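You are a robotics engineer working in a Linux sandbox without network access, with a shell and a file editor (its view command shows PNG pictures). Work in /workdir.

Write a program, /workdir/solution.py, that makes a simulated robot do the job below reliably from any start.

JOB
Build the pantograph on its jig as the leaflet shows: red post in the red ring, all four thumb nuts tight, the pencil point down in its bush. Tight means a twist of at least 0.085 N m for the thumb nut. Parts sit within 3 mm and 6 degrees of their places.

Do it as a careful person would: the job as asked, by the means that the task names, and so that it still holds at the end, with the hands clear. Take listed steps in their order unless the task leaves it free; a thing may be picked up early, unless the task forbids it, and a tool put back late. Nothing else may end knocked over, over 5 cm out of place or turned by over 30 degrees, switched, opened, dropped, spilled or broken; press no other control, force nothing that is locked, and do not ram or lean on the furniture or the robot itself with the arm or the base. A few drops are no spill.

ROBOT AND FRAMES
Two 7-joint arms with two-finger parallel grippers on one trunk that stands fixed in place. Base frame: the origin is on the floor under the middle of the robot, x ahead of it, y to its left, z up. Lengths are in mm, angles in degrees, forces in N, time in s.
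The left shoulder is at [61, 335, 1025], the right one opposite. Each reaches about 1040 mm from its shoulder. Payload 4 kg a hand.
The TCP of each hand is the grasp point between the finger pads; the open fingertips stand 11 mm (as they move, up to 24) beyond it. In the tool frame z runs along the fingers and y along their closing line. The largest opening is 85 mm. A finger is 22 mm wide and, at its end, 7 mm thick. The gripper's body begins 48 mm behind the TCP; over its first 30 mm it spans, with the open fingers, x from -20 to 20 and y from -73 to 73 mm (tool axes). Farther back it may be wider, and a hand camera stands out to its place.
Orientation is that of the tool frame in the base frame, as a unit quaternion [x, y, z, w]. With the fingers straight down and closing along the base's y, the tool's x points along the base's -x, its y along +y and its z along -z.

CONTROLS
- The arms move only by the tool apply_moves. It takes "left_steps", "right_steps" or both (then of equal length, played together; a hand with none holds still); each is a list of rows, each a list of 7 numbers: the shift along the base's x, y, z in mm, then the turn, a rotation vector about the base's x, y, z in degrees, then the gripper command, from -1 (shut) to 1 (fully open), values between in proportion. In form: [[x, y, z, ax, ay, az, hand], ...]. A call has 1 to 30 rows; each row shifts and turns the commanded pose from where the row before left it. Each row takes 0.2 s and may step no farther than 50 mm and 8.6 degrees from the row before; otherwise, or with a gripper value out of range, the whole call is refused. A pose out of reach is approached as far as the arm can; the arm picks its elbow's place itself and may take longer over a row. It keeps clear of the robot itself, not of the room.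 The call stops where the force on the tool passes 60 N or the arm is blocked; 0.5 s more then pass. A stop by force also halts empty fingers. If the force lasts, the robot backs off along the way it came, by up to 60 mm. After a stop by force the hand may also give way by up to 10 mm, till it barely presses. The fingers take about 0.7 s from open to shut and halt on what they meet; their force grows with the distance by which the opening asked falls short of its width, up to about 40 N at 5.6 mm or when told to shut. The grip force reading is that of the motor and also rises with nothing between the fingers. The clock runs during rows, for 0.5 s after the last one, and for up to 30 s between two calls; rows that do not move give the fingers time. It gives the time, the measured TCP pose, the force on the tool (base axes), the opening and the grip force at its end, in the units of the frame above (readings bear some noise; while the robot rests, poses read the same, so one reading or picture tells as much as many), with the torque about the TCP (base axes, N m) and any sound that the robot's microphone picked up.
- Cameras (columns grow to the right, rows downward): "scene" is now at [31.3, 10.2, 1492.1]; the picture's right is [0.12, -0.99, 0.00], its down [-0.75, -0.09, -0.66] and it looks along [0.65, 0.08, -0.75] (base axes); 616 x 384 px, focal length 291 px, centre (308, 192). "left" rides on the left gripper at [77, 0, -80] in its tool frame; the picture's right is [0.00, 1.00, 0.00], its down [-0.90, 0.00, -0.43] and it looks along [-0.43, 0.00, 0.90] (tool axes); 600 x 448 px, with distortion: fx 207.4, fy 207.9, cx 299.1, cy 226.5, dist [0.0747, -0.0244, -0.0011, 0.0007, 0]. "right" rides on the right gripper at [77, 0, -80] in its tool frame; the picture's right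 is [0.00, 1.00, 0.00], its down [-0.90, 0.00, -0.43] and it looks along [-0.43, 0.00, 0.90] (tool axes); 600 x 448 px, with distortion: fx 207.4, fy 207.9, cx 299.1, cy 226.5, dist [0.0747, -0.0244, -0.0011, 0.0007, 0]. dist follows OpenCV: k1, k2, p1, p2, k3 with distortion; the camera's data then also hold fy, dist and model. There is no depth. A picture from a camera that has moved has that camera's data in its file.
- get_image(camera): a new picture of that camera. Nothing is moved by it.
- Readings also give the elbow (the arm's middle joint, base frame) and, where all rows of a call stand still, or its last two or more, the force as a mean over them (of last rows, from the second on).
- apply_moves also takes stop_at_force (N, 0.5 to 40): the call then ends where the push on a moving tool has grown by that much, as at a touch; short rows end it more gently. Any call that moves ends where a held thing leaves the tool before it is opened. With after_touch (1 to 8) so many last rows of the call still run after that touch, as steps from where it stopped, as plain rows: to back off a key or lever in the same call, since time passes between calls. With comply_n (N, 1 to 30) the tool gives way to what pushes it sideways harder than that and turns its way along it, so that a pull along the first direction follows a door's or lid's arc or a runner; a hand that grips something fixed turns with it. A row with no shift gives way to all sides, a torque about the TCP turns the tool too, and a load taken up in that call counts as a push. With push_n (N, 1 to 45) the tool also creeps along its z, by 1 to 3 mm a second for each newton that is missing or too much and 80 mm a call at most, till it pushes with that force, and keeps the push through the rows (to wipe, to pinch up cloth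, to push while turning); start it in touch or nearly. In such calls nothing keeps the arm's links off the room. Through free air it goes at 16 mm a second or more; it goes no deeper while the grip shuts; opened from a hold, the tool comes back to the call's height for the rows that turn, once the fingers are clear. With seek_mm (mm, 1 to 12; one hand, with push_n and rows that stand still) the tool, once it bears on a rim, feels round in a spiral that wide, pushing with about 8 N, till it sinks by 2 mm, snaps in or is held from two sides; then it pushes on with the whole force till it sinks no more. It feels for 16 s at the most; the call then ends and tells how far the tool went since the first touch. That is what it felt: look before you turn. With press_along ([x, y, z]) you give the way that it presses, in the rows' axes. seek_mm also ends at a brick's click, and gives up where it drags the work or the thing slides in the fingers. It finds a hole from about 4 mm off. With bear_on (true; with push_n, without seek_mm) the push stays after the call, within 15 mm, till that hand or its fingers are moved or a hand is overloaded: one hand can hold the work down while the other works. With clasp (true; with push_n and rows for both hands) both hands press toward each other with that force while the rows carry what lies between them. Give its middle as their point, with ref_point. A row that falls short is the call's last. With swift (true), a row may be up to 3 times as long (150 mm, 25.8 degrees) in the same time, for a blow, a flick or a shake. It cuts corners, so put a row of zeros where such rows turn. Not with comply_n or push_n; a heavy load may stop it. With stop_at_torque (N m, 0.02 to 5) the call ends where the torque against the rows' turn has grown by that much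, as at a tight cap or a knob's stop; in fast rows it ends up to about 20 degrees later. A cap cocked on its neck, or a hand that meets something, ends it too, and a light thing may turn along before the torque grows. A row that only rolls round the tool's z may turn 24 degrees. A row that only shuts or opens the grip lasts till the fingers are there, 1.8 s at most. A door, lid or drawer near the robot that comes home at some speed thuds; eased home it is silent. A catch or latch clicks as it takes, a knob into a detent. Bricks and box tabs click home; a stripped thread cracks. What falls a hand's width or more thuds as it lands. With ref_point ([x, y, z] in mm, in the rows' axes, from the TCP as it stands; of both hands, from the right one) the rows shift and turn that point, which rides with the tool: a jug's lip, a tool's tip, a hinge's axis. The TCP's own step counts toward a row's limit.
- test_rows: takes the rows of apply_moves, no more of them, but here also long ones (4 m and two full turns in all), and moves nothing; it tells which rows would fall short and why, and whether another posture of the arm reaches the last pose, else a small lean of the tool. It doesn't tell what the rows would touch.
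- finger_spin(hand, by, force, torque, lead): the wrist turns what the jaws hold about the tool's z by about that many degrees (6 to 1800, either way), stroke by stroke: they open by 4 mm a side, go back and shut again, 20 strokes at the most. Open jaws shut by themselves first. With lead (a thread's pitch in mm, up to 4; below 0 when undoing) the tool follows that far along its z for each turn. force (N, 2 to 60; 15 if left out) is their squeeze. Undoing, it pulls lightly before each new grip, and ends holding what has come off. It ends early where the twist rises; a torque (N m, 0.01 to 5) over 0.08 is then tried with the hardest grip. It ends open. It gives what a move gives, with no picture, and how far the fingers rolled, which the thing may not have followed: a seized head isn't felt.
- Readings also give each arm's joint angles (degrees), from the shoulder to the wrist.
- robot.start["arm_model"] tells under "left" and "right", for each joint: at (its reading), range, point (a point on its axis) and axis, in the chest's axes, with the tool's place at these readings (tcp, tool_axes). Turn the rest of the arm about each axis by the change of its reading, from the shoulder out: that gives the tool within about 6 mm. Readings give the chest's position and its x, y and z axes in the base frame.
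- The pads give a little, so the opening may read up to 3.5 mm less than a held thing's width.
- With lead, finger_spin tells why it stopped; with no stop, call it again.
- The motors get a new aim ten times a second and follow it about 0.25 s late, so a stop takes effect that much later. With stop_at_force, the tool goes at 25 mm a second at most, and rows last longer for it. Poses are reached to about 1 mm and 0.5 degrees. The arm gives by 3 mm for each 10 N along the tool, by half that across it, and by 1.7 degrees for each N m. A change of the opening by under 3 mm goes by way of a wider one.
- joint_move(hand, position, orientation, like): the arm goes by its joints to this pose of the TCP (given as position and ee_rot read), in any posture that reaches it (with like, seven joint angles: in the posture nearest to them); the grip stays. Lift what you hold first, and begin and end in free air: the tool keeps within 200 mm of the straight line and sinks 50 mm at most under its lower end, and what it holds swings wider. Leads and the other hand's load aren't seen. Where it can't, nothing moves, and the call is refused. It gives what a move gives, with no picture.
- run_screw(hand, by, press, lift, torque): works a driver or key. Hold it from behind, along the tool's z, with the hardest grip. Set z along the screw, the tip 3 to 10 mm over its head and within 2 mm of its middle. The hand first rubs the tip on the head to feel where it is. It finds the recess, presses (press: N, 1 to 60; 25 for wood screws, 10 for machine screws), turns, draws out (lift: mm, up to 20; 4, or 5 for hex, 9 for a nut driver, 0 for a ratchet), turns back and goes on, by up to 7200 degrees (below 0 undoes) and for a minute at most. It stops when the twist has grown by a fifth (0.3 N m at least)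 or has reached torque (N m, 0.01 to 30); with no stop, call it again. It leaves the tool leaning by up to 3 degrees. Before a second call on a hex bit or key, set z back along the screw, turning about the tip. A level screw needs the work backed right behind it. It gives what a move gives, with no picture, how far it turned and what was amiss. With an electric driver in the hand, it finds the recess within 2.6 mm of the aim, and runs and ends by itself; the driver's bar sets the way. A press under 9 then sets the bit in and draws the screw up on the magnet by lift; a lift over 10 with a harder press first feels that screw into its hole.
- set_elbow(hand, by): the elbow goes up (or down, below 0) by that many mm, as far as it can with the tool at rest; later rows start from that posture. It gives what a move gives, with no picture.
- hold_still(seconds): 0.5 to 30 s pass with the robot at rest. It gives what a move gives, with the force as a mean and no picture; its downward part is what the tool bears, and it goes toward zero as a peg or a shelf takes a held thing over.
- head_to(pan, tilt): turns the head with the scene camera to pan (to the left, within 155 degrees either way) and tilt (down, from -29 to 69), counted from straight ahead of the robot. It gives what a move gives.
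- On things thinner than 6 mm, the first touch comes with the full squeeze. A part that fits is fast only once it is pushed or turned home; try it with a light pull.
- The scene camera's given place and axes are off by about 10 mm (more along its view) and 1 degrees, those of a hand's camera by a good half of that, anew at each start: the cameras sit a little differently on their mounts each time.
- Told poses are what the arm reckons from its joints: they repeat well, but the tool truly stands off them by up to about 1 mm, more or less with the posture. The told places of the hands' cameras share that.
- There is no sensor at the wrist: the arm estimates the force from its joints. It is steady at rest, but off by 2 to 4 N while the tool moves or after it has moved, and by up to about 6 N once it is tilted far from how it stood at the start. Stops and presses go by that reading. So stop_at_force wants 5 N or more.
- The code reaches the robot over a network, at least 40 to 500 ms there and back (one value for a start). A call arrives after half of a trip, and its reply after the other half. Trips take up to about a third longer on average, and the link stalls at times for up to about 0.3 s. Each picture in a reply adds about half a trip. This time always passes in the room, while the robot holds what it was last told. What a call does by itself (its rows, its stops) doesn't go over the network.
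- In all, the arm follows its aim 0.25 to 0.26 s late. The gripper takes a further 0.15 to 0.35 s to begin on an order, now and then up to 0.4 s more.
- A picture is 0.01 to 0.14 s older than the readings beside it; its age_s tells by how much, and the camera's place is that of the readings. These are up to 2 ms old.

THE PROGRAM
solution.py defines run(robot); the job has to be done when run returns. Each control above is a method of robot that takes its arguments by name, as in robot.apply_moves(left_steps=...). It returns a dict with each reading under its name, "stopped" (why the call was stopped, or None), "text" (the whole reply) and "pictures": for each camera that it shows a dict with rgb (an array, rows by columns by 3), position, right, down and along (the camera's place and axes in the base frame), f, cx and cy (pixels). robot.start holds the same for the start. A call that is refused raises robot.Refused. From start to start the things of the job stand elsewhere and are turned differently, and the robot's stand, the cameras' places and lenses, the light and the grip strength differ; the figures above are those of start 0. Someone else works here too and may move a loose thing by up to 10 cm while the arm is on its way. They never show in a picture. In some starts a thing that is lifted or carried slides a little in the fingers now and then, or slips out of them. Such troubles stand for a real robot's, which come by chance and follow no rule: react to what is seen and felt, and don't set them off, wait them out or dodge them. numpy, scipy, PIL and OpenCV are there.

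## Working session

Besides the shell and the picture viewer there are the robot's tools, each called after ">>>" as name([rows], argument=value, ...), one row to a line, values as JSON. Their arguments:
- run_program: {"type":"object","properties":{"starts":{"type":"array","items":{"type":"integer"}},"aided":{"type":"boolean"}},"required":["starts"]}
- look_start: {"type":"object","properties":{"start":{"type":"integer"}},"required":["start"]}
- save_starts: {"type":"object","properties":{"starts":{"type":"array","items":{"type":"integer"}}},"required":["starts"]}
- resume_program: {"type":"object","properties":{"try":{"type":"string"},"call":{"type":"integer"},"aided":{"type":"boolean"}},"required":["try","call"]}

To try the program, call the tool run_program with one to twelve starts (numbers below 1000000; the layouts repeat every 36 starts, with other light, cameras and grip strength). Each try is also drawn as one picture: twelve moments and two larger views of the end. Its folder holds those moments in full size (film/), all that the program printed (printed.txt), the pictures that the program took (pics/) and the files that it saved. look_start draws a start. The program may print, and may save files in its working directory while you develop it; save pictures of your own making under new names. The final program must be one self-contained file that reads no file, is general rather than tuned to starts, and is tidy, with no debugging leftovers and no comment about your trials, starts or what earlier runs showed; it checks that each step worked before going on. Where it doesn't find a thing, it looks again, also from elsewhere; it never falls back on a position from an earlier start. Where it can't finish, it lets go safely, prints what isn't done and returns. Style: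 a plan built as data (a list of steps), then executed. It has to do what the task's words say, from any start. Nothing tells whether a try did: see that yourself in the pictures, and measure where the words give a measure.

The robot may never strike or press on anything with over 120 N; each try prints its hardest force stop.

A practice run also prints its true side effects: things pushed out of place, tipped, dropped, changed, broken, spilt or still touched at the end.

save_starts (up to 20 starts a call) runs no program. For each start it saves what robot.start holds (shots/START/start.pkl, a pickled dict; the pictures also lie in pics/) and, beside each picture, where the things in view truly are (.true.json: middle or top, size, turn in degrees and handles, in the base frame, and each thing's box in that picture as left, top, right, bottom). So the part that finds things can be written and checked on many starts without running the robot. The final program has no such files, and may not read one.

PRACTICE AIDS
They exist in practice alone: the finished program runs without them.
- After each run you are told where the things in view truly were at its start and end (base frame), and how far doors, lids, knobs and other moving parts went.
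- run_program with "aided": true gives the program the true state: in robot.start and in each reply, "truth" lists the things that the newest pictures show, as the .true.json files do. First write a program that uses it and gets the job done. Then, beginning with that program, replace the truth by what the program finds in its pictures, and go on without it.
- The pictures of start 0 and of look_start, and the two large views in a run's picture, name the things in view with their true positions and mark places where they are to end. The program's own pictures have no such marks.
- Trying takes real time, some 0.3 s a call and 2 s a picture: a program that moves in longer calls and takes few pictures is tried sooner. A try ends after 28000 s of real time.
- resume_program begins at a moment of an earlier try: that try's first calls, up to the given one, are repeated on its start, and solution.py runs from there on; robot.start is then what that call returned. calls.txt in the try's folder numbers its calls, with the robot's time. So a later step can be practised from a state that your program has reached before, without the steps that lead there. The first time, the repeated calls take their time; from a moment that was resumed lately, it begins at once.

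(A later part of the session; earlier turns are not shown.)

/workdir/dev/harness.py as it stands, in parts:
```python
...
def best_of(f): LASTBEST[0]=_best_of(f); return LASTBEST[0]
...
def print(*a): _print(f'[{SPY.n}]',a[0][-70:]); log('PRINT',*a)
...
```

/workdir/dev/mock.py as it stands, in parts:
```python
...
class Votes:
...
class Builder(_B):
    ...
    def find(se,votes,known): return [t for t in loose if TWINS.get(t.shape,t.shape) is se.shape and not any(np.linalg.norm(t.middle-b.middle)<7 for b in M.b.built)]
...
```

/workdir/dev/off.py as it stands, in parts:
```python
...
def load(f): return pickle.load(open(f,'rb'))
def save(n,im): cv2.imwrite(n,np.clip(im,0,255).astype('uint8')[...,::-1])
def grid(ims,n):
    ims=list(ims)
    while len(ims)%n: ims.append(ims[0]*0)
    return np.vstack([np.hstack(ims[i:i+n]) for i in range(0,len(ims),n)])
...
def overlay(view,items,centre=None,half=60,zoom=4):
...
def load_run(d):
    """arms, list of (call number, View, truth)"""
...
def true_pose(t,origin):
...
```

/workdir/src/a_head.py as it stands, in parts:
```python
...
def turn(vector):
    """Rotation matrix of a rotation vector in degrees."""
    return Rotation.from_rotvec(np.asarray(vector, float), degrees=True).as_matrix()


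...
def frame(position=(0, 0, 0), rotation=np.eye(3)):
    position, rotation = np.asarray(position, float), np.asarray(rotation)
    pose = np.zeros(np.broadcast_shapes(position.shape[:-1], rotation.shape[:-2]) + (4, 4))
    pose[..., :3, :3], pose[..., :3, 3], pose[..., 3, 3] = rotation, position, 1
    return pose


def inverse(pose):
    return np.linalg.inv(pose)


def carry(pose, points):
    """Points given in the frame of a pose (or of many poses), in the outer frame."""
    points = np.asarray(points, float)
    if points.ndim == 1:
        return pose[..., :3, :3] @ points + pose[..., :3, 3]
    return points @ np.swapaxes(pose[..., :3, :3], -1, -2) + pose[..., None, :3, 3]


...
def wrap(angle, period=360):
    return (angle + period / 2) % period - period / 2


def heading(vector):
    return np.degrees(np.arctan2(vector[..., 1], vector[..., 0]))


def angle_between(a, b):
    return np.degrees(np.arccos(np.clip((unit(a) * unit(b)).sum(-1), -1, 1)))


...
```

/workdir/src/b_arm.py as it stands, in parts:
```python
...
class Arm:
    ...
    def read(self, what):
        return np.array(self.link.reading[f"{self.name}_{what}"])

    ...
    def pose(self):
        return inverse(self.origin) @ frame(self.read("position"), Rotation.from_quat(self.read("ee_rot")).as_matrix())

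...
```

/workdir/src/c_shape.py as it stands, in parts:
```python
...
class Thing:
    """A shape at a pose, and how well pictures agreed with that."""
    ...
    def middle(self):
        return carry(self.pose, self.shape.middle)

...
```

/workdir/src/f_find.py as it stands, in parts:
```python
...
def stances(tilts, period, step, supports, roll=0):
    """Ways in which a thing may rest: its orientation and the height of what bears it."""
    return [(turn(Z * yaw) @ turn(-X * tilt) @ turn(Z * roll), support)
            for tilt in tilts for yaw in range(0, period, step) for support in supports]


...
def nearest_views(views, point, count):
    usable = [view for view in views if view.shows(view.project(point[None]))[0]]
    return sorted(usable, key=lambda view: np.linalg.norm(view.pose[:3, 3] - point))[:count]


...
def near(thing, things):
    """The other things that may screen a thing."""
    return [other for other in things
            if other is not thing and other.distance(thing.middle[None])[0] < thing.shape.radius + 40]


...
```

```bash
cd /workdir; grep -v "^  #" runs/017_start39/log.txt | sed -n 1,140p | cut -c1-190
```

```text
TASK 0 find the jig 
   felt True [15.05 44.98 24.19]
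CAL left [599.81  71.36 753.1 ] -0.30552469675387633 [-7.63 -0.37 -5.78 -0.26  0.19  0.26] [1.03 1.01 0.97]
   felt True [ 15.01 -45.03  23.9 ]
CAL right [600.25  70.98 752.6 ] -0.14008534673337197 [ 1.56 -7.73 -1.41  0.13  0.05  0.02] [1.02 1.01 0.97]
TASK 1 set the red post in the red ring 
EMPTY
OFFSET RED_POST inf fit 0.34 [ 0.24 -0.48  8.76  0.38 -0.3  -0.77]
SURVEY
CLOSER BLACK_POST 0.49 [  77.9 -146.6   -1. ] tilt 52
  SEEN BOARD 0.71 [  86.7 -204.4   -8.1] tilt 0
  SEEN BUSH_BAR 0.90 [ 97.4 362.4   6.7] tilt 0
  SEEN LONG_BAR 0.88 [ 95.4 315.8  -0.3] tilt 0
  SEEN SHORT_BAR 0.85 [107.4 224.5  -0.2] tilt 0
  SEEN SHORT_BAR 0.85 [101.4 270.   -0.2] tilt 0
  SEEN REST 0.46 [ 97.9 296.1 -10. ] tilt 0
  SEEN NUT 0.76 [  89.2 -179.4    8. ] tilt 0
  SEEN NUT 0.74 [ -10.2 -168.6    8.1] tilt 0
  SEEN NUT 0.73 [  39.5 -174.4    8. ] tilt 0
  SEEN NUT 0.70 [ 139.2 -185.1    7.9] tilt 0
  SEEN PENCIL 0.85 [ 184.5 -216.9   29.8] tilt 3
  SEEN BLACK_POST 0.65 [  86.5 -310.7    4.7] tilt 0
  SEEN RED_POST 0.59 [  13.5 -364.   -11. ] tilt 90
  SEEN BLACK_POST 0.50 [ 139.  -360.4    4.7] tilt 0
  SEEN BLACK_POST 0.55 [  78.3 -146.4   -2.7] tilt 52
PICK RED_POST 0.59 [  13.5 -364.   -11. ] tilt 90 right cost 7.1 w14 final False tool [  11.25 -350.43   10.2 ] -> [ 16.61 -47.19  28.2 ] lean 0>0
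   FIT pick 0.73 62.0 [ 0.12  0.38 -0.  ] [ 0.   -0.    0.03]
   felt False [  11.39 -350.07   10.21]
PUT RED_POST 0.59 [  13.6 -363.6  -11. ] tilt 90 right cost 7.1 w14 final False tool [  11.36 -350.05   10.2 ] -> [ 16.61 -47.19  28.2 ] lean 0>0
   felt False [ 16.66 -47.18  27.72]
PICK RED_POST 0.59 [  4.7 -54.1   7. ] tilt 90 left cost 3.9 w14 final True tool [ -6.22 -60.38  26.67] -> [ 0.   19.67 26.36] lean 45>45
   FIT pick 0.7 44.0 [ 0.17 -1.06 -0.  ] [ 0.   -0.    1.07]
   felt False [ -5.88 -61.66  26.68]
PUT RED_POST 0.59 [  4.9 -55.1   7. ] tilt 90 left cost 3.9 w14 final True tool [ -5.93 -61.64  26.66] -> [ 0.   19.67 26.36] lean 45>45
   felt False [ 0.04 19.65 25.89]
OFFSET RED_POST 1.48 fit 0.57 [ 0.19  0.08 -1.03  0.68 -1.3   1.46]
TASK 2 set a black post in the far pocket 
EMPTY
OFFSET BLACK_POST inf fit 0.28 [ 0.23 -1.14 11.07 -0.74  0.68  2.53]
PICK BLACK_POST 0.65 [  86.5 -310.7    4.7] tilt 0 right cost 1.9 w14 final True tool [  76.77 -310.18   23.84] -> [159.87   0.    27.86] lean 30>30
   FIT pick 0.39 20.0 [ 0.18 -0.62 -0.  ] [-0.   -0.   -1.23]
   felt False [  76.98 -310.59   23.87]
PUT BLACK_POST 0.65 [  86.7 -311.3    4.7] tilt 0 right cost 1.9 w14 final True tool [  76.96 -310.59   23.84] -> [159.87   0.    27.86] lean 30>30
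   felt False [159.91   0.01  27.33]
OFFSET BLACK_POST 2.08 fit 0.77 [ 0.22 -0.96 -1.7  -1.23  0.    0.66]
TASK 3 set a black post in the left pocket 
PICK BLACK_POST 0.50 [ 139.  -360.4    4.7] tilt 0 right cost 1.7 w14 final True tool [ 133.22 -356.04   23.25] -> [77.56 53.   27.26] lean 15>15
   FIT pick 0.65 59.0 [ 0.62 -0.3  -0.  ] [ 0.   -0.   -1.13]
   felt False [ 133.91 -356.18   23.28]
PUT BLACK_POST 0.50 [ 139.6 -360.7    4.7] tilt 0 right cost 1.7 w14 final True tool [ 133.92 -356.23   23.24] -> [77.56 53.   27.26] lean 15>15
   felt False [77.61 52.96 26.78]
OFFSET BLACK_POST 2.01 fit 0.8 [-0.15  0.86 -1.75  0.69 -0.11  0.28]
TASK 4 set a black post in the right pocket 
EMPTY
OFFSET BLACK_POST inf fit 0.23 [ 0.02 -0.29 -1.27 -0.07  0.41  1.36]
PICK BLACK_POST 0.55 [  78.3 -146.4   -2.7] tilt 52 right cost 2.9 w14 final True tool [  77.38 -150.11   20.49] -> [ 68.84 -53.    28.57] lean 29>23
   FIT pick 0.23 13.0 [0.95 3.9  0.01] [ 0.  -0.   0.4]
PRINT Trying to set a black post in the right pocket: the black post is no longer where it was.
TASK 4 set a black post in the right pocket AGAIN
OFFSET BLACK_POST inf fit 0.34 [-0.14  0.19 -9.22  0.79 -0.06  0.27]
SURVEY
CLOSER BLACK_POST 0.39 [ 305.2 -186.1   -5.8] tilt 80
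  SEEN BOARD 0.70 [  86.6 -204.4   -8. ] tilt 0
  SEEN BUSH_BAR 0.91 [ 97.6 362.9   6.1] tilt 0
  SEEN LONG_BAR 0.90 [ 95.4 316.2  -0.9] tilt 0
  SEEN SHORT_BAR 0.85 [101.6 270.4  -0.9] tilt 0
  SEEN SHORT_BAR 0.84 [107.4 224.8  -0.9] tilt 0
  SEEN REST 0.42 [ 98.2 295.8 -10.7] tilt 0
  SEEN NUT 0.76 [  89.4 -179.4    8.1] tilt 0
  SEEN NUT 0.76 [  39.7 -174.     8.1] tilt 0
  SEEN NUT 0.75 [ 139.3 -185.     8.1] tilt 0
  SEEN NUT 0.73 [ -10.1 -168.4    8.1] tilt 0
  SEEN PENCIL 0.84 [ 184.7 -216.7   30. ] tilt 3
PRINT Trying to set a black post in the right pocket: no loose black post is to be seen.
TASK 4 set a black post in the right pocket AGAIN
OFFSET BLACK_POST 9.54 fit 0.36 [-0.37  0.07 -9.44  0.25  0.58  0.09]
SURVEY
CLOSER BLACK_POST 0.44 [119.  337.5   5.4] tilt 0
  SEEN BOARD 0.71 [  86.7 -204.4   -8.1] tilt 0
  SEEN LONG_BAR 0.96 [ 95.3 316.    0.3] tilt 0
  SEEN BUSH_BAR 0.93 [ 97.1 362.6   7.4] tilt 0
  SEEN SHORT_BAR 0.90 [101.4 270.1   0.4] tilt 0
  SEEN SHORT_BAR 0.89 [107.3 224.8   0.3] tilt 0
  SEEN REST 0.46 [ 97.8 296.2  -9.5] tilt 0
  SEEN NUT 0.78 [  89.4 -179.3    8. ] tilt 0
  SEEN NUT 0.77 [ 139.2 -185.     8. ] tilt 0
  SEEN NUT 0.75 [  39.6 -174.1    8. ] tilt 0
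  SEEN NUT 0.72 [ -10.2 -168.6    8. ] tilt 0
  SEEN PENCIL 0.85 [ 184.7 -217.    30. ] tilt 3
PRINT Trying to set a black post in the right pocket: no loose black post is to be seen.
TASK 4 set a black post in the right pocket AGAIN
OFFSET BLACK_POST inf fit 0.27 [ 0.79 -1.68 12.08 -0.65  0.78  0.07]
SURVEY
CLOSER BLACK_POST 0.34 [  77.8 -151.8   -3.8] tilt 90
  SEEN BOARD 0.71 [  86.8 -204.3   -8. ] tilt 0
  SEEN LONG_BAR 0.92 [ 95.4 316.2  -0.7] tilt 0
  SEEN BUSH_BAR 0.91 [ 97.4 362.8   6.3] tilt 0
  SEEN SHORT_BAR 0.85 [101.4 270.4  -0.6] tilt 0
  SEEN SHORT_BAR 0.84 [107.3 225.   -0.7] tilt 0
  SEEN REST 0.42 [ 98.2 296.  -10.5] tilt 0
  SEEN NUT 0.80 [  89.5 -179.6    8.1] tilt 0
  SEEN NUT 0.79 [ 139.3 -184.8    8.1] tilt 0
  SEEN NUT 0.74 [ -10.2 -168.2    8. ] tilt 0
  SEEN NUT 0.73 [  39.6 -174.     8.1] tilt 0
  SEEN PENCIL 0.83 [ 184.6 -217.1   30.3] tilt 4
  SEEN BLACK_POST 0.45 [  78.5 -145.8   -2.9] tilt 52
PICK BLACK_POST 0.45 [  78.5 -145.8   -2.9] tilt 52 right cost 3.4 w14 final True tool [  77.34 -150.26   21.7 ] -> [ 68.26 -53.    27.46] lean 30>23
   FIT pick 0.19 13.0 [4.83 2.58 0.01] [ 0.   -0.    0.04]
PRINT Trying to set a black post in the right pocket: the black post is no longer where it was.
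TASK 4 set a black post in the right pocket AGAIN
OFFSET BLACK_POST inf fit 0.33 [-0.22  0.25 -9.72  0.73 -0.33  0.22]
SURVEY
CLOSER BLACK_POST 0.42 [  78.5 -149.1   -4.3] tilt 52
  SEEN BOARD 0.71 [  86.6 -204.6   -8.7] tilt 0
  SEEN BUSH_BAR 0.94 [ 96.9 362.7   7. ] tilt 0
  SEEN LONG_BAR 0.90 [ 95.4 315.9  -0.2] tilt 0
  SEEN SHORT_BAR 0.86 [101.2 270.2  -0.1] tilt 0
  SEEN SHORT_BAR 0.85 [107.1 224.8  -0.1] tilt 0
  SEEN REST 0.41 [ 97.7 296.2  -9.9] tilt 0
  SEEN NUT 0.80 [  39.7 -174.     7.4] tilt 0
  SEEN NUT 0.80 [  89.5 -179.5    7.4] tilt 0
  SEEN NUT 0.76 [ 139.4 -185.2    7.4] tilt 0
  SEEN NUT 0.71 [ -10.2 -168.6    7.4] tilt 0
  SEEN PENCIL 0.86 [ 184.7 -216.8   29.9] tilt 3
  SEEN BLACK_POST 0.40 [  78.4 -151.7  -11. ] tilt 90
PICK BLACK_POST 0.40 [  78.4 -151.7  -11. ] tilt 90 right cost 10.3 w14 final False tool [  79.04 -147.24   15.99] -> [  8.58 -51.83  33.99] lean 8>8
   FIT pick 0.21 23.0 [-1.44  0.47  0.  ] [ 0.    0.   -2.65]
PRINT Trying to set a black post in the right pocket: the black post is no longer where it was.
TASK 4 set a black post in the right pocket AGAIN
OFFSET BLACK_POST inf fit 0.32 [-0.05  0.08 -9.17  0.46 -0.2   0.13]
SURVEY
CLOSER BLACK_POST 0.40 [  78.2 -147.9   -4.3] tilt 52
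  SEEN BOARD 0.71 [  86.7 -204.5   -8.1] tilt 0
  SEEN BUSH_BAR 0.91 [ 97.4 362.8   7.1] tilt 0
  SEEN LONG_BAR 0.89 [ 95.2 315.9  -0.1] tilt 0
  SEEN SHORT_BAR 0.84 [101.6 270.2   0. ] tilt 0
  SEEN SHORT_BAR 0.80 [107.5 224.7   0. ] tilt 0
  SEEN REST 0.40 [ 98.1 296.2  -9.8] tilt 0
  SEEN NUT 0.80 [  89.4 -179.5    8. ] tilt 0
  SEEN NUT 0.79 [ 139.1 -184.8    8. ] tilt 0
```

```bash
cd /workdir; cat > dev/v3.py <<'E'
exec(open('dev/off.py').read())
d='runs/017_start39'
A,V=load_run(d); r=load(d+'/rec.pkl')
picks=[x for x in r['notes'] if x[1]=='pick' and x[2]['shape']=='BLACK_POST' and abs(x[2]['pose'][1,3]+150)<40]
ims=[]
for n,_,o in picks:
    vs=[v for v in V if v.n<=n][-3:]*(n==picks[1][0])+[v for v in V if v.n>n][:1]
    for v in vs:
        T=[t for t in v.truth if 'black' in t['name'] and abs(t['centre'][1]-(71-147))<30]
        th=Thing(BLACK_POST,o['pose'])
        print(n,v.n,v.pose[:3,3],[(t['centre'],t['yaw'],t['tilt']) for t in T],carry(v.arm.origin,th.middle))
        ims+=[overlay(v,[],th.middle,45,4),overlay(v,[(BLACK_POST,o['pose'])],th.middle,45,4)]
save('m.png',grid(ims,4))
E
python3 dev/v3.py
```

```text
136 138 [  42.83 -279.3    86.49] [([677.0, -78.0, 752.0], 169.0, 48)] [678.22 -75.62 749.85]
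238 234 [  27.87 -122.51  145.14] [([677.0, -78.0, 752.0], 169.0, 48)] [678.38 -75.06 749.75]
238 236 [  73.37 -155.82  156.03] [([677.0, -78.0, 752.0], 169.0, 48)] [678.38 -75.06 749.75]
238 238 [  60.55 -209.38  144.36] [([677.0, -78.0, 752.0], 169.0, 48)] [678.38 -75.06 749.75]
238 240 [  42.71 -280.58   86.67] [([677.0, -78.0, 752.0], 169.0, 48)] [678.38 -75.06 749.75]
274 276 [ 91.42 -80.32 148.83] [([677.0, -78.0, 752.0], 169.0, 48)] [678.24 -80.88 741.6 ]
310 312 [  87.92 -116.42  168.25] [([677.0, -78.0, 752.0], 169.0, 48)] [678.41 -75.64 749.21]
```

View /workdir/m.png

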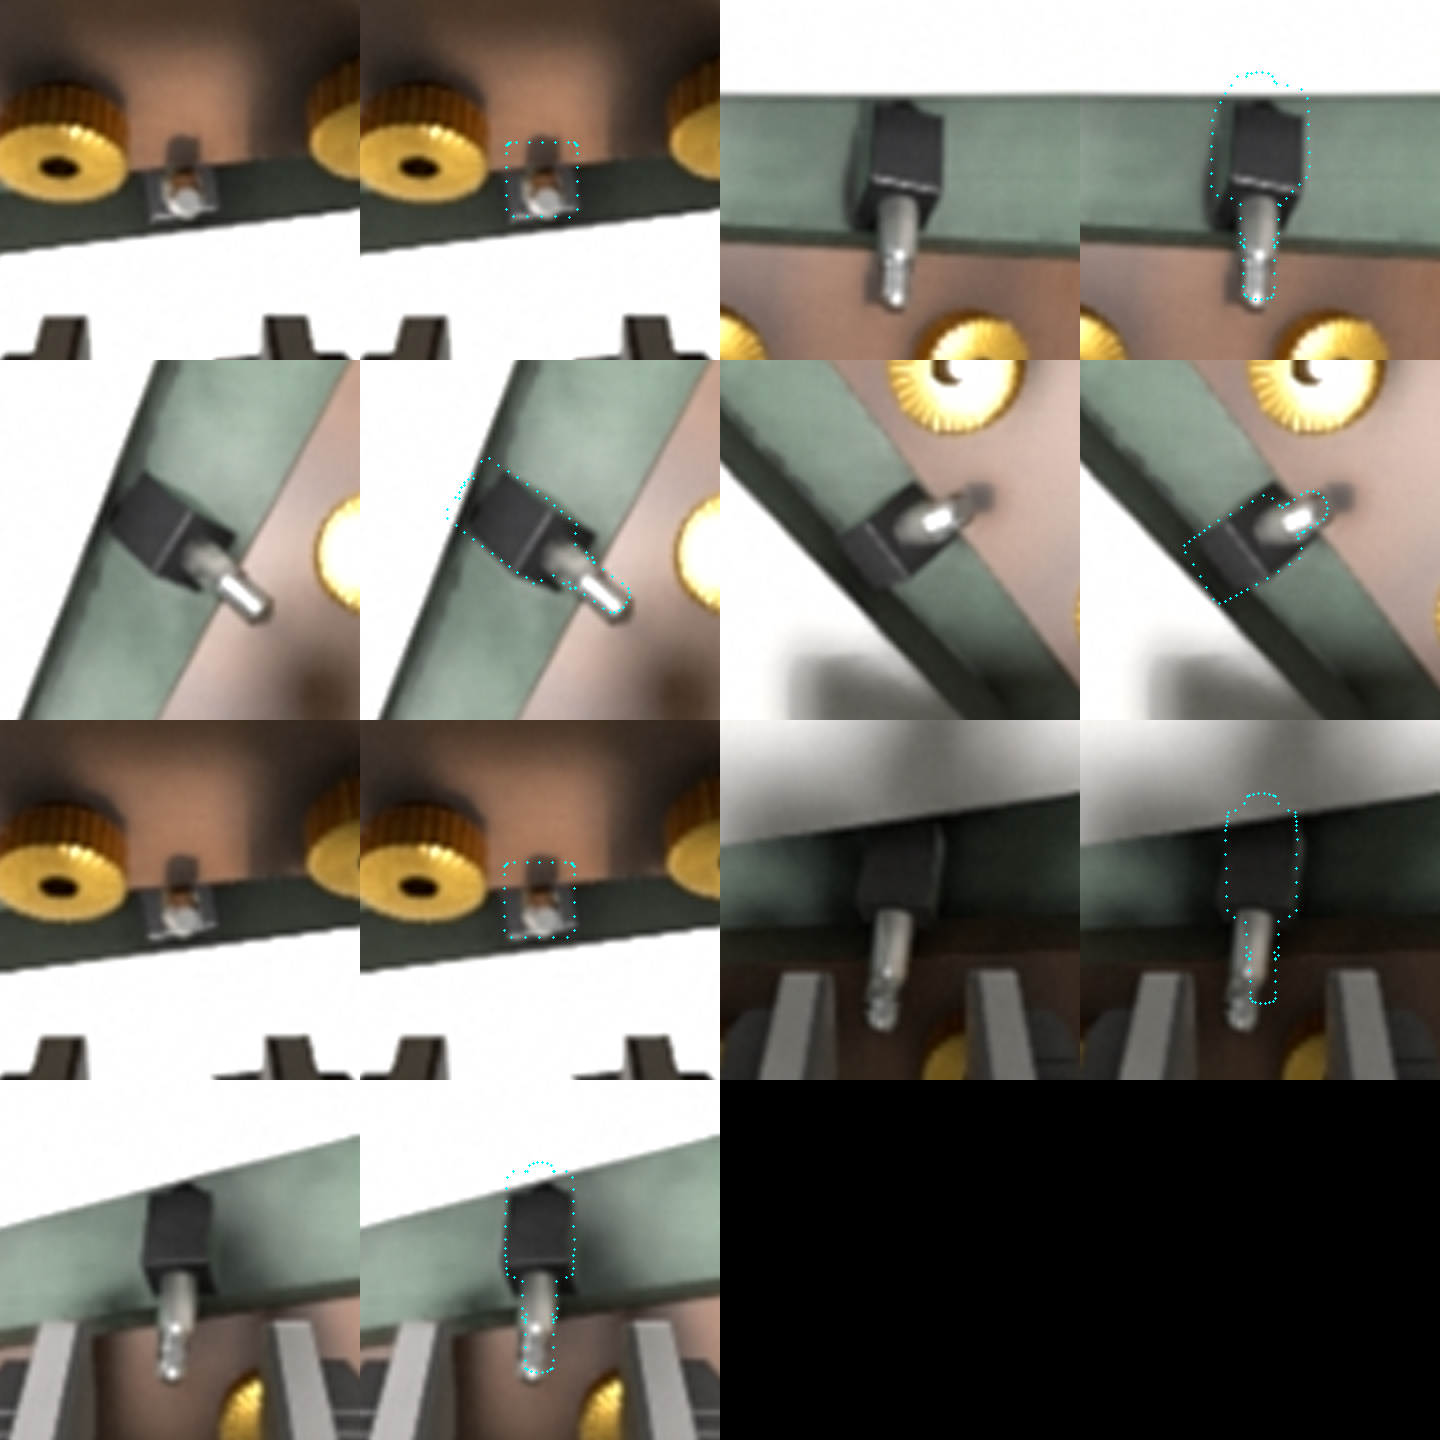

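```bash
cd /workdir; cat > dev/v4.py <<'E'
exec(open('dev/off.py').read())
for d in ('runs/017_start39','runs/017_start45'):
    A,V=load_run(d); r=load(d+'/rec.pkl')
    s0=[x[0] for x in r['notes'] if x[1]=='survey0']; s1=[x for x in r['notes'] if x[1]=='survey']
    for a,(b,_,o) in zip(s0,s1):
        vs=[v for v in V if a<v.n<=b]
        first=a==s0[0]
        T={(t['name'],tuple(t['centre'])):t for v in vs for t in v.truth if 'post' in t['name'] and 10<t['tilt']<85}
        if not T: continue
        t=list(T.values())[-1]; S,P=true_pose(t,A['right'].origin)
        known=[Thing(globals()[x[0]],x[1]) for x in o['things'] if 'POST' not in x[0]]+[Thing(globals()[x[0]],x[1]) for x in o['built']]
        sv=vs[:10]+([v for v in V if v.n<a and v.n>4][:12] if first else []); close=vs[10:]
        th=Thing(BLACK_POST,P); scr=near(th,[JIG,*JIG_FITTINGS,*known])
        def tf(views):
            f=best_of(fit(BLACK_POST,P@frame([0,0,dz],turn(Z*roll)),views,FREE,(4,3,2,2,1.5),scr) for dz in (-2,0,2) for roll in (-30,-15,0,15,30,45))
            return f'{f.score:.2f} n{f.count:.0f} d{carry(f.pose,S.middle)-th.middle} tilt {angle_between(f.pose[:3,2],Z):.0f} yaw {heading(f.pose[:3,2])-90:.0f} roll {np.degrees(np.arcsin(min(abs(f.pose[2,0]),abs(f.pose[2,1]))/np.hypot(*f.pose[2,:2]))):.0f}'
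        print(d,a,b,t['centre'],t['yaw'],t['tilt'],'| survey',tf(nearest_views(sv,th.middle,5)))
        if close and np.linalg.norm(close[-1].pose[:2,3]-th.middle[:2])<120: print('     close',tf(close[-3:]))
        t0=time.time(); c=find(SEARCHES[-1]._replace(least=0.15),Votes(sv,*SEARCH_AREA),[JIG,*JIG_FITTINGS,*known])
        print('     cands',[(round(x.score,2),tuple(x.middle.round().astype(int).tolist()),round(angle_between(x.pose[:3,2],Z))) for x in c[:8]],round(time.time()-t0))
E
python3 dev/v4.py 2>&1 | sed 's/np.float64//g'
```

```text
runs/017_start39 38 66 [677.0, -78.0, 752.0] 169.0 48 | survey 0.53 n247 d[ 0.81  0.97 -1.58] tilt 41 yaw -197 roll 2
     close 0.57 n147 d[ 1.5   1.75 -3.26] tilt 48 yaw -196 roll 9
     cands [((0.65), (86, -311, 5), 0), ((0.59), (13, -364, -11), 90), ((0.5), (139, -361, 1), 0), ((0.48), (78, -146, -1), 52), ((0.32), (51, 250, -6), 52), ((0.3), (40, 334, -5), 52), ((0.26), (44, 297, -1), 88), ((0.25), (10, 301, -4), 52)] 24
runs/017_start39 144 172 [677.0, -78.0, 752.0] 169.0 48 | survey 0.53 n256 d[ 1.15  1.21 -3.08] tilt 42 yaw -197 roll 2
     cands [((0.46), (78, -147, -4), 43), ((0.39), (305, -186, -6), 80), ((0.36), (293, -191, 7), 90), ((0.35), (280, -180, -17), 90), ((0.34), (66, 346, -3), 86), ((0.34), (8, 330, 1), 52), ((0.3), (13, 323, 27), 90), ((0.29), (10, 321, 11), 90)] 13
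runs/017_start39 178 205 [677.0, -78.0, 752.0] 169.0 48 | survey 0.57 n263 d[ 1.02 -0.34 -1.1 ] tilt 47 yaw -198 roll 15
     cands [((0.45), (119, 337, 5), 0), ((0.43), (78, -149, -4), 52), ((0.42), (304, 256, -3), 52), ((0.4), (64, 346, -1), 90), ((0.32), (78, -146, 2), 90), ((0.31), (31, 325, 28), 90), ((0.31), (292, 258, 6), 90), ((0.3), (13, 349, -18), 90)] 19
runs/017_start39 211 238 [677.0, -78.0, 752.0] 169.0 48 | survey 0.50 n225 d[ 1.32  1.34 -2.08] tilt 44 yaw -199 roll 8
     close 0.53 n152 d[ 1.3   1.42 -3.31] tilt 46 yaw -196 roll 4
     cands [((0.44), (78, -147, -3), 45), ((0.34), (323, -188, -11), 80), ((0.33), (296, -184, -9), 80), ((0.32), (36, 343, -3), 84), ((0.3), (55, 234, -10), 52), ((0.28), (322, -209, 38), 10), ((0.27), (319, -197, 7), 90), ((0.26), (74, 301, -3), 80)] 17
runs/017_start39 246 274 [677.0, -78.0, 752.0] 169.0 48 | survey 0.52 n262 d[ 0.96 -0.15 -1.09] tilt 47 yaw -199 roll 16
     close 0.55 n157 d[ 1.52  1.06 -4.19] tilt 45 yaw -197 roll 8
     cands [((0.42), (79, -149, -4), 52), ((0.41), (117, 337, 7), 0), ((0.36), (64, 325, -1), 90), ((0.35), (12, 349, -17), 90), ((0.34), (67, 236, 0), 90), ((0.33), (70, 280, 0), 90), ((0.33), (297, -180, -6), 52), ((0.32), (43, 331, -3), 52)] 18
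runs/017_start39 282 310 [677.0, -78.0, 752.0] 169.0 48 | survey 0.50 n270 d[ 0.9  -0.31 -1.23] tilt 46 yaw -198 roll 12
     close 0.54 n160 d[ 1.44  1.09 -3.65] tilt 46 yaw -196 roll 7
     cands [((0.4), (78, -148, -4), 52), ((0.36), (50, 250, -5), 52), ((0.32), (79, 255, -1), 90), ((0.31), (47, 278, -1), 90), ((0.3), (37, 343, -4), 80), ((0.3), (142, 341, 18), 0), ((0.29), (67, 326, -1), 90), ((0.28), (13, 350, -19), 90)] 23
runs/017_start45 38 59 [682.0, -70.0, 749.0] 64.0 57 | survey 0.22 n281 d[4.78 1.65 3.11] tilt 69 yaw 70 roll 31
     cands [((0.68), (-32, -292, 6), 0), ((0.54), (97, -311, 3), 0), ((0.48), (75, -156, -10), 90), ((0.48), (54, -330, 2), 0), ((0.34), (27, 285, 0), 90), ((0.31), (104, 191, -7), 52), ((0.3), (43, 349, -3), 80), ((0.29), (81, -141, 15), 0)] 19
```

```bash
cd /workdir; grep -v "^  #" runs/017_start45/log.txt | sed -n 6,60p | grep -v "SEEN \(NUT\|[A-Z]*_BAR\|REST\|PENC\)" | cut -c1-190; cat > dev/v3.py <<'E'
exec(open('dev/off.py').read())
d='runs/017_start45'
A,V=load_run(d); r=load(d+'/rec.pkl')
picks=[x for x in r['notes'] if x[1]=='pick' and x[2]['shape']=='RED_POST']
ims=[]
n,_,o=picks[0]; th=Thing(RED_POST,o['pose'])
for v in nearest_views([v for v in V if 4<v.n<=n],th.middle,4)+[v for v in V if v.n>n][:2]:
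        ims+=[overlay(v,[],th.middle,45,4),overlay(v,[(BLACK_POST,o['pose'])],th.middle,45,4)]
save('m.png',grid(ims,4))
E
python3 dev/v3.py
```

```text
TASK 1 set the red post in the red ring 
EMPTY
OFFSET RED_POST inf fit 0.35 [ 0.86 -0.63 -5.5  -0.94 -0.5  -0.21]
SURVEY
  SEEN BOARD 0.69 [  94.9 -206.8   -7.3] tilt 0
  SEEN BLACK_POST 0.68 [ -32.1 -292.     4.8] tilt 0
  SEEN BLACK_POST 0.54 [  97.2 -311.2    4.7] tilt 0
  SEEN BLACK_POST 0.48 [  53.8 -329.8    4.8] tilt 0
  SEEN RED_POST 0.47 [  75.  -156.1  -11. ] tilt 90
PICK RED_POST 0.47 [  75.  -156.1  -11. ] tilt 90 right cost 11.5 w20 final False tool [  79.59 -143.42   10.11] -> [ 15.22 -45.65  28.11] lean 0>0
   FIT pick 0.34 42.0 [ 0.34  0.26 -0.  ] [0.   0.   2.24]
   felt False [  79.43 -143.02   10.11]
PUT RED_POST 0.47 [  75.4 -155.8  -11. ] tilt 90 right cost 11.5 w20 final False tool [  79.43 -142.99   10.11] -> [ 15.22 -45.65  28.11] lean 0>0
   felt False [ 15.17 -45.63  27.63]
PICK RED_POST 0.47 [  4.7 -54.1   7. ] tilt 90 left cost 3.9 w14 final True tool [ -6.22 -60.38  26.67] -> [ 0.   19.67 26.36] lean 45>45
   FIT pick 0.25 43.0 [1.04 2.18 0.01] [-0.    0.    4.24]
PRINT Trying to set the red post in the red ring: the red post is no longer where it was.
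TASK 1 set the red post in the red ring AGAIN
OFFSET RED_POST inf fit 0.29 [ 0.44 -1.21 -5.31 -1.55  0.15 -0.21]
SURVEY
  SEEN BOARD 0.70 [  94.9 -206.7   -8. ] tilt 0
  SEEN BLACK_POST 0.63 [  97.6 -311.4    4.8] tilt 0
  SEEN BLACK_POST 0.60 [ -31.9 -291.9    4.7] tilt 0
  SEEN RED_POST 0.59 [ 18.8 -39.7   7. ] tilt 90
  SEEN BLACK_POST 0.49 [  53.9 -329.9    4.8] tilt 0
PICK RED_POST 0.59 [ 18.8 -39.7   7. ] tilt 90 left cost 4.0 w14 final True tool [ 26.05 -29.39  26.68] -> [ 0.   19.67 26.36] lean 45>45
   FIT pick 0.77 64.0 [-0.37 -0.06 -0.  ] [ 0.   -0.   -0.41]
   felt False [ 25.74 -29.5   26.69]
PUT RED_POST 0.59 [ 18.5 -39.8   7. ] tilt 90 left cost 4.0 w14 final True tool [ 25.76 -29.51  26.68] -> [ 0.   19.67 26.36] lean 45>45
   felt False [-0.02 19.71 25.86]
OFFSET RED_POST 0.94 fit 0.69 [ 0.36 -0.49 -0.61 -0.57 -0.81 -0.97]
TASK 2 set a black post in the far pocket 
EMPTY
OFFSET BLACK_POST inf fit 0.29 [-0.4  -0.14 -8.52  0.07  1.22  0.52]
PICK BLACK_POST 0.60 [ -31.9 -291.9    4.7] tilt 0 left cost 0.7 w14 final True tool [ -34.48 -285.17   23.26] -> [162.36   0.    27.26] lean 15>15
```

View /workdir/m.png

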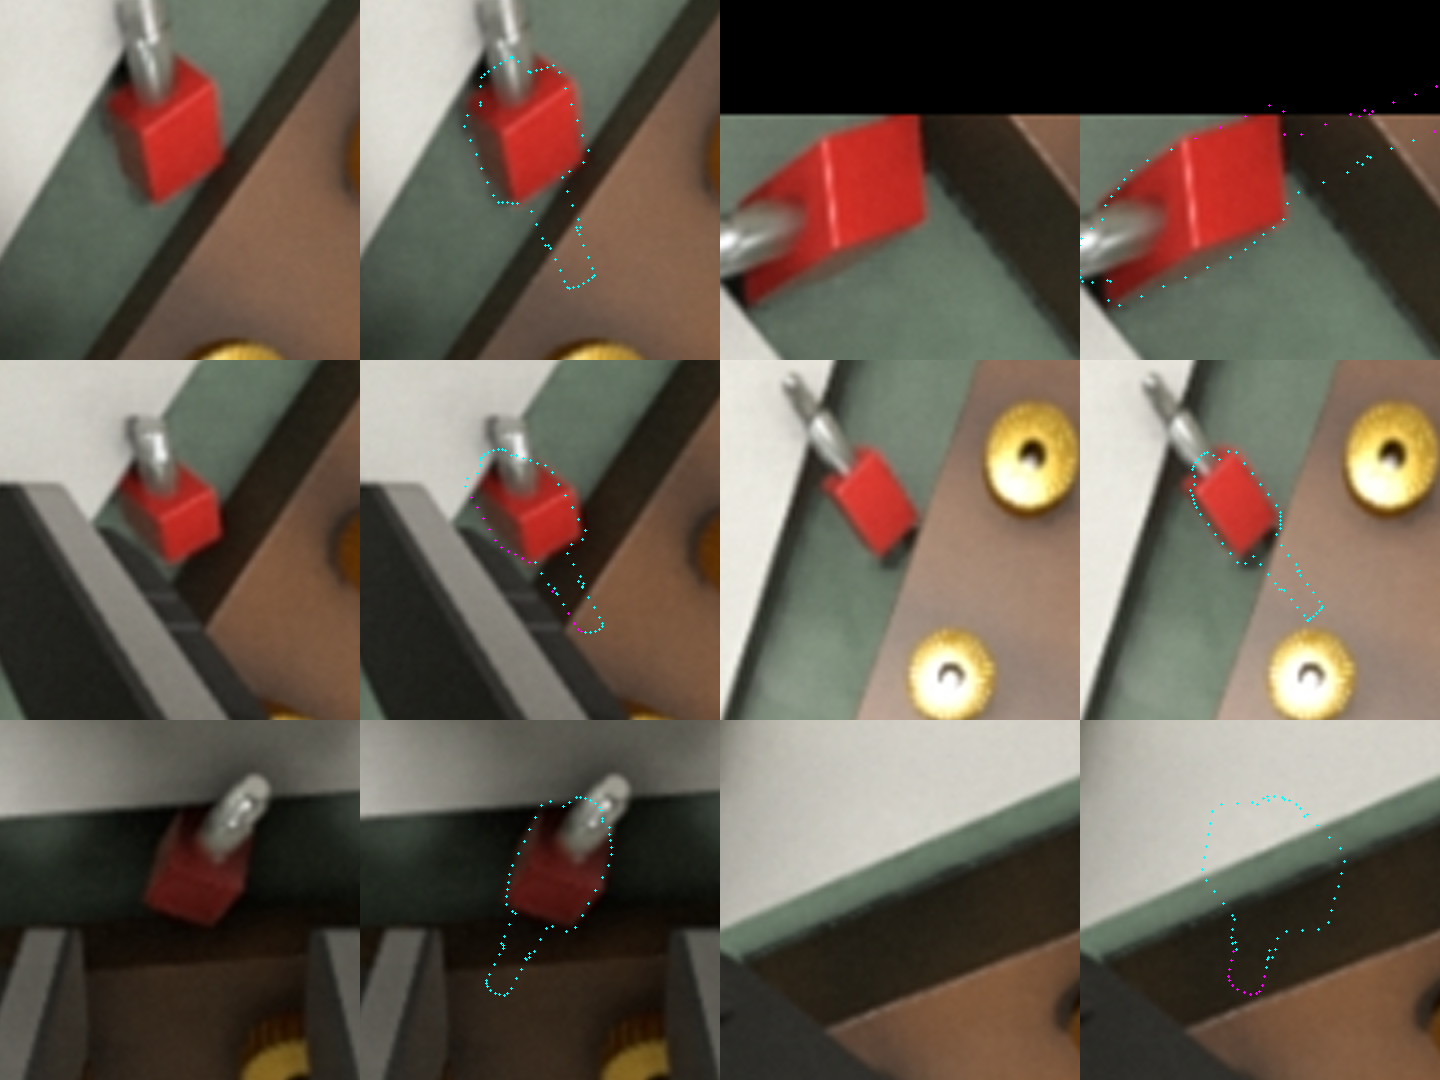

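```bash
cd /workdir; cat > dev/v5.py <<'E'
exec(open('dev/off.py').read())
LEANS=[st for roll in (0,30,60) for st in stances((35,45,57,68,80),360,15,[TABLE],roll)]
def settle(shape, pose, views, screens):
    flat = fit(shape, pose, views, FLAT, (5, 4, 3, 2, 1.5), screens)
    if flat.score < 0.2:
        return flat
    free = fit(shape, flat.pose, views, FREE, (4, 3, 2, 2, 1.5), screens)
    if abs(wrap(angle_between(pose[:3, 2], Z), 90)) > 1: return best_of([flat,free,fit(shape, free.pose, views, FREE, (4, 3, 2, 2, 1.5), screens)])
    tilted = np.radians(angle_between(flat.pose[2, :3], free.pose[2, :3])) * shape.radius > 2
    return best_of([flat, free._replace(score=free.score - 0.06)]) if tilted else flat
ims=[]
for d in ('runs/017_start39','runs/017_start45','runs/014_start3','runs/014_start9','runs/015_start9','runs/016_start9'):
    A,V=load_run(d); r=load(d+'/rec.pkl')
    s0=[x[0] for x in r.get('notes',[]) if x[1]=='survey0']; s1=[x for x in r.get('notes',[]) if x[1]=='survey']
    for a,(b,_,o) in zip(s0,s1):
        vs=[v for v in V if a<v.n<=b]
        T={(t['name'],tuple(t['centre'])):t for v in vs for t in v.truth if 'post' in t['name'] and 10<t['tilt']<85}
        if not T: continue
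        t=list(T.values())[-1]; c=carry(inverse(A['right'].origin),np.array(t['centre'],float))
        known=[Thing(globals()[x[0]],x[1]) for x in o['things'] if 'POST' not in x[0]]+[Thing(globals()[x[0]],x[1]) for x in o['built']]
        views=nearest_views([v for v in V if 4<v.n<=b and (v.n>a or a==s0[0])],c,4)
        t0=time.time(); f=find(SEARCHES[-1]._replace(most=1,stances=SEARCHES[-1].stances+LEANS),Votes(views,c[:2]-45,c[:2]+45),[JIG,*JIG_FITTINGS,*known])
        print(d,a,c,t['yaw'],t['tilt'],[(round(x.score,2),x.middle,round(heading(x.pose[:3,2])-90),round(angle_between(x.pose[:3,2],Z))) for x in f[:2]],round(time.time()-t0))
        if f: ims+=[overlay(v,[(BLACK_POST,f[0].pose)],c,35,3) for v in views[:3]]
save('m.png',grid(ims,6))
E
python3 dev/v5.py 2>&1 | sed 's/np.float64//g; s/array//g'
```

```text
runs/017_start39 38 [  77.11 -148.79   -0.6 ] 169.0 48 [((0.53), ([  81.62, -134.86,   -9.13]), -12, 74)] 7
runs/017_start39 144 [  77.11 -148.79   -0.6 ] 169.0 48 [((0.53), ([  78.34, -147.17,   -3.66]), -197, 43)] 8
runs/017_start39 178 [  77.11 -148.79   -0.6 ] 169.0 48 [((0.52), ([  78.  , -148.62,   -0.93]), -200, 41)] 8
runs/017_start39 211 [  77.11 -148.79   -0.6 ] 169.0 48 [((0.49), ([  78.41, -146.58,   -3.22]), -200, 42), ((0.33), ([  78.57, -144.93,    4.58]), -197, 90)] 5
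runs/017_start39 246 [  77.11 -148.79   -0.6 ] 169.0 48 [((0.49), ([  78.65, -147.6 ,   -4.72]), -197, 46), ((0.31), ([  78.82, -145.29,    3.32]), -197, 90)] 7
runs/017_start39 282 [  77.11 -148.79   -0.6 ] 169.0 48 [((0.54), ([  78.43, -146.66,   -3.36]), -200, 43)] 7
runs/017_start45 38 [  84.06 -142.     -3.6 ] 64.0 57 [((0.63), ([  82.34, -140.26,   -3.67]), -22, 57)] 5
runs/016_start9 34 [  82.13 -142.41   -3.8 ] 64.0 57 [((0.62), ([  82.38, -140.78,   -3.93]), -25, 55)] 8
```

View /workdir/m.png

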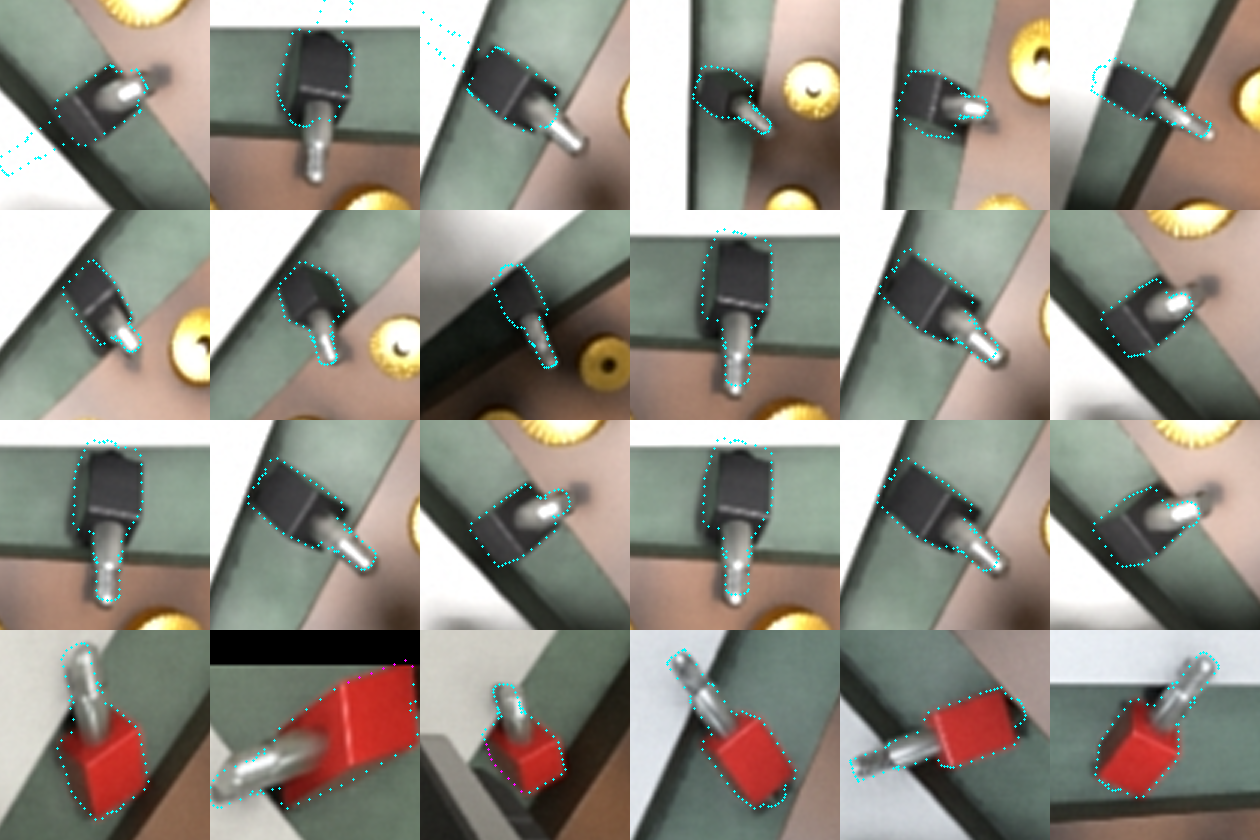

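```bash
cd /workdir; cat dev/u1.py; grep -v "^  #" runs/017_start51/log.txt | sed -n '/^TASK 8/,$p' | grep -v "SEEN \(NUT\|REST\|PENC\|BOARD\)" | cut -c1-190 | head -40; python3 dev/u1.py runs/017_start51 0 300 bush | uniq -f1 | head -30; grep "#26[0-6]" runs/017_start51/log.txt | cut -c1-330
```

```text
exec(open('dev/off.py').read())
d=sys.argv[1]; A,V=load_run(d)
lo,hi=int(sys.argv[2]),int(sys.argv[3]); word=sys.argv[4]
for v in V:
    if lo<=v.n<=hi:
        for t in v.truth:
            if word in t['name']: print(v.n,v.arm.name,t['name'],t['centre'],t['yaw'],t['tilt'],t.get('foot_top_z'))
TASK 8 lay the long bar with the bush on the far post and the right post 
PICK BUSH_BAR 0.91 [ 49.7 386.4  -7.9] tilt 0 left cost 1.1 w20 final True tool [ 70.85 407.63   7.25] -> [ 59.36 -68.9   41.11] lean 0>0
   FIT pick 0.0 104.0 [0. 0. 0.] [0. 0. 0.]
PRINT Trying to lay the long bar with the bush on the far post and the right post: the long bar with the bush is no longer where it was.
TASK 8 lay the long bar with the bush on the far post and the right post AGAIN
OFFSET BUSH_BAR inf fit 0.3 [ 1.56 -1.    0.91 -2.84 -0.58 -0.04]
SURVEY
  SEEN BUSH_BAR 0.90 [ 40.  446.1  -7.9] tilt 0
PICK BUSH_BAR 0.90 [ 40.  446.1  -7.9] tilt 0 left cost 1.3 w20 final True tool [ 63.77 471.76   7.19] -> [ 55.12 -71.55  41.11] lean 0>0
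   FIT pick 0.98 84.0 [ 0.71 -0.63  0.  ] [-0.    0.    0.17]
   felt False [ 64.35 471.16   7.18]
PUT BUSH_BAR 0.90 [ 40.7 445.5  -7.9] tilt 0 left cost 1.3 w20 final True tool [ 64.4  471.2    7.19] -> [ 55.12 -71.55  41.11] lean 0>0
   felt False [ 55.09 -71.57  40.56]
OFFSET BUSH_BAR 1.55 fit 0.92 [ 0.4   0.06  1.03 -0.28 -0.07  0.42]
TASK 9 screw a thumb nut tight on the ring post 
EMPTY
OFFSET NUT 9.38 fit 0.42 [ 0.53  0.65 -9.16 -0.12 -0.96  0.03]
PICK NUT 0.71 [  -5.7 -181.5    8.1] tilt 0 right cost 0.0 w21 final True tool [  -5.74 -181.46   28.67] -> [ 0.   0.  55.6] lean 0>0
   FIT pick 0.68 46.0 [-0.35 -1.22  0.  ] [-0.   -0.    0.35]
   felt False [  -6.09 -182.69   28.68]
PUT NUT 0.71 [  -6.1 -182.7    8.1] tilt 0 right cost 0.0 w21 final True tool [  -6.09 -182.68   28.67] -> [ 0.   0.  55.6] lean 0>0
   felt True [ 0.01 -0.03 59.3 ]
   SEEK [ 0.71 -1.47 57.9 ]
PRINT Trying to screw a thumb nut tight on the ring post: the thumb nut does not go in.
PUT NUT 0.71 [  -6.1 -182.7    8.1] tilt 0 right cost 0.1 w20 final False tool [  -6.09 -182.68   28.67] -> [  84.76 -100.37   26.6 ] lean 0>0
TASK 9 screw a thumb nut tight on the ring post AGAIN
OFFSET NUT 5.59 fit 0.88 [ 0.06  1.02  5.39 -0.44 -0.25  0.12]
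SCREW [ 0.  0. 23.]
   felt False [ 0.02  0.03 50.12]
PRINT Trying to screw a thumb nut tight on the ring post: the left hand came to the end of its reach.
TASK 9 screw a thumb nut tight on the ring post AGAIN
PRINT Trying to screw a thumb nut tight on the ring post: the left hand came to the end of its reach.
TASK 9 screw a thumb nut tight on the ring post AGAIN
PRINT Trying to screw a thumb nut tight on the ring post: the left hand came to the end of its reach.
TASK 9 screw a thumb nut tight on the ring post AGAIN
PRINT Trying to screw a thumb nut tight on the ring post: the left hand came to the end of its reach.
TASK 9 screw a thumb nut tight on the ring post AGAIN
PRINT Trying to screw a thumb nut tight on the ring post: the left hand came to the end of its reach.
TASK 9 screw a thumb nut tight on the ring post AGAIN
PRINT Trying to screw a thumb nut tight on the ring post: the left hand came to the end of its reach.
3 left long bar with bush [613.0, 493.0, 745.0] 45.0 0 [735.0, 755.0]
21 right long bar with bush [613.0, 493.0, 745.0] 45.0 0 [735.0, 755.0]
53 left long bar with bush [613.0, 493.0, 745.0] 45.0 0 [735.0, 755.0]
99 right long bar with bush [613.0, 493.0, 745.0] 45.0 0 [735.0, 755.0]
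132 left long bar with bush [613.0, 493.0, 745.0] 45.0 0 [735.0, 755.0]
204 left long bar with bush [603.0, 553.0, 745.0] 47.0 0 [735.0, 755.0]
221 right long bar with bush [603.0, 553.0, 745.0] 47.0 0 [735.0, 755.0]
234 left long bar with bush [603.0, 553.0, 745.0] 47.0 0 [735.0, 755.0]
240 left long bar with bush [648.0, 53.0, 786.0] -148.0 0 [776.0, 796.0]
246 left long bar with bush [648.0, 53.0, 779.0] -148.0 0 [769.0, 789.0]
255 right long bar with bush [648.0, 53.0, 779.0] -148.0 0 [769.0, 789.0]
271 right long bar with bush [650.0, 54.0, 779.0] -130.0 0 [769.0, 789.0]
276 left long bar with bush [650.0, 54.0, 779.0] -130.0 0 [769.0, 789.0]
  #260 apply r t565.0 T833 [563.8, 107.7, 822.1] sw -0.1 -0.0 tw -134.5 F [-0.3, 0.7, -0.9] Tz -0.11 w 20.4 42.3 j7 -4.7
  #261 pic right
  #262 apply r t566.5 T836 [563.3, 107.4, 821.9] sw -0.1 -0.0 tw -135.0 F [0.2, 0.7, -0.9] Tz -0.14 w 20.4 42.9 j7 -5.2
  #263 apply r t569.0 T840 [563.1, 107.6, 812.1] sw -0.1 -0.0 tw -135.0 F [0.6, -0.5, 1.6] Tz -0.18 w 20.4 42.6 j7 -5.3 stopped in row 7 (right hand): FORCE;  now lies on the row's line, as far along as t
  #264 apply r t586.4 T887 [563.0, 105.7, 810.7] sw 0.6 -0.1 tw -135.1 F [0.7, 3.5, 7.9] Tz -0.11 w 20.4 42.7 j7 -4.9 the right tool went since the first touch: [-0.1, -1.7, -1.5]
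  #265 apply r t587.4 T889 [562.9, 105.7, 810.7] sw 0.6 -0.1 tw -135.1 F [0.7, 3.1, 8.5] Tz -0.11 w 20.4 43.1 j7 -4.9
  #266 apply r t589.8 T895 [608.0, 45.5, 810.6] sw -0.1 0.3 tw -113.0 F [-0.4, -2.5, -1.7] Tz -0.06 w 0.0 34.7 j7 22.2 stopped in row 7 (right hand): the held thing left the tool;  is now the measured one
```

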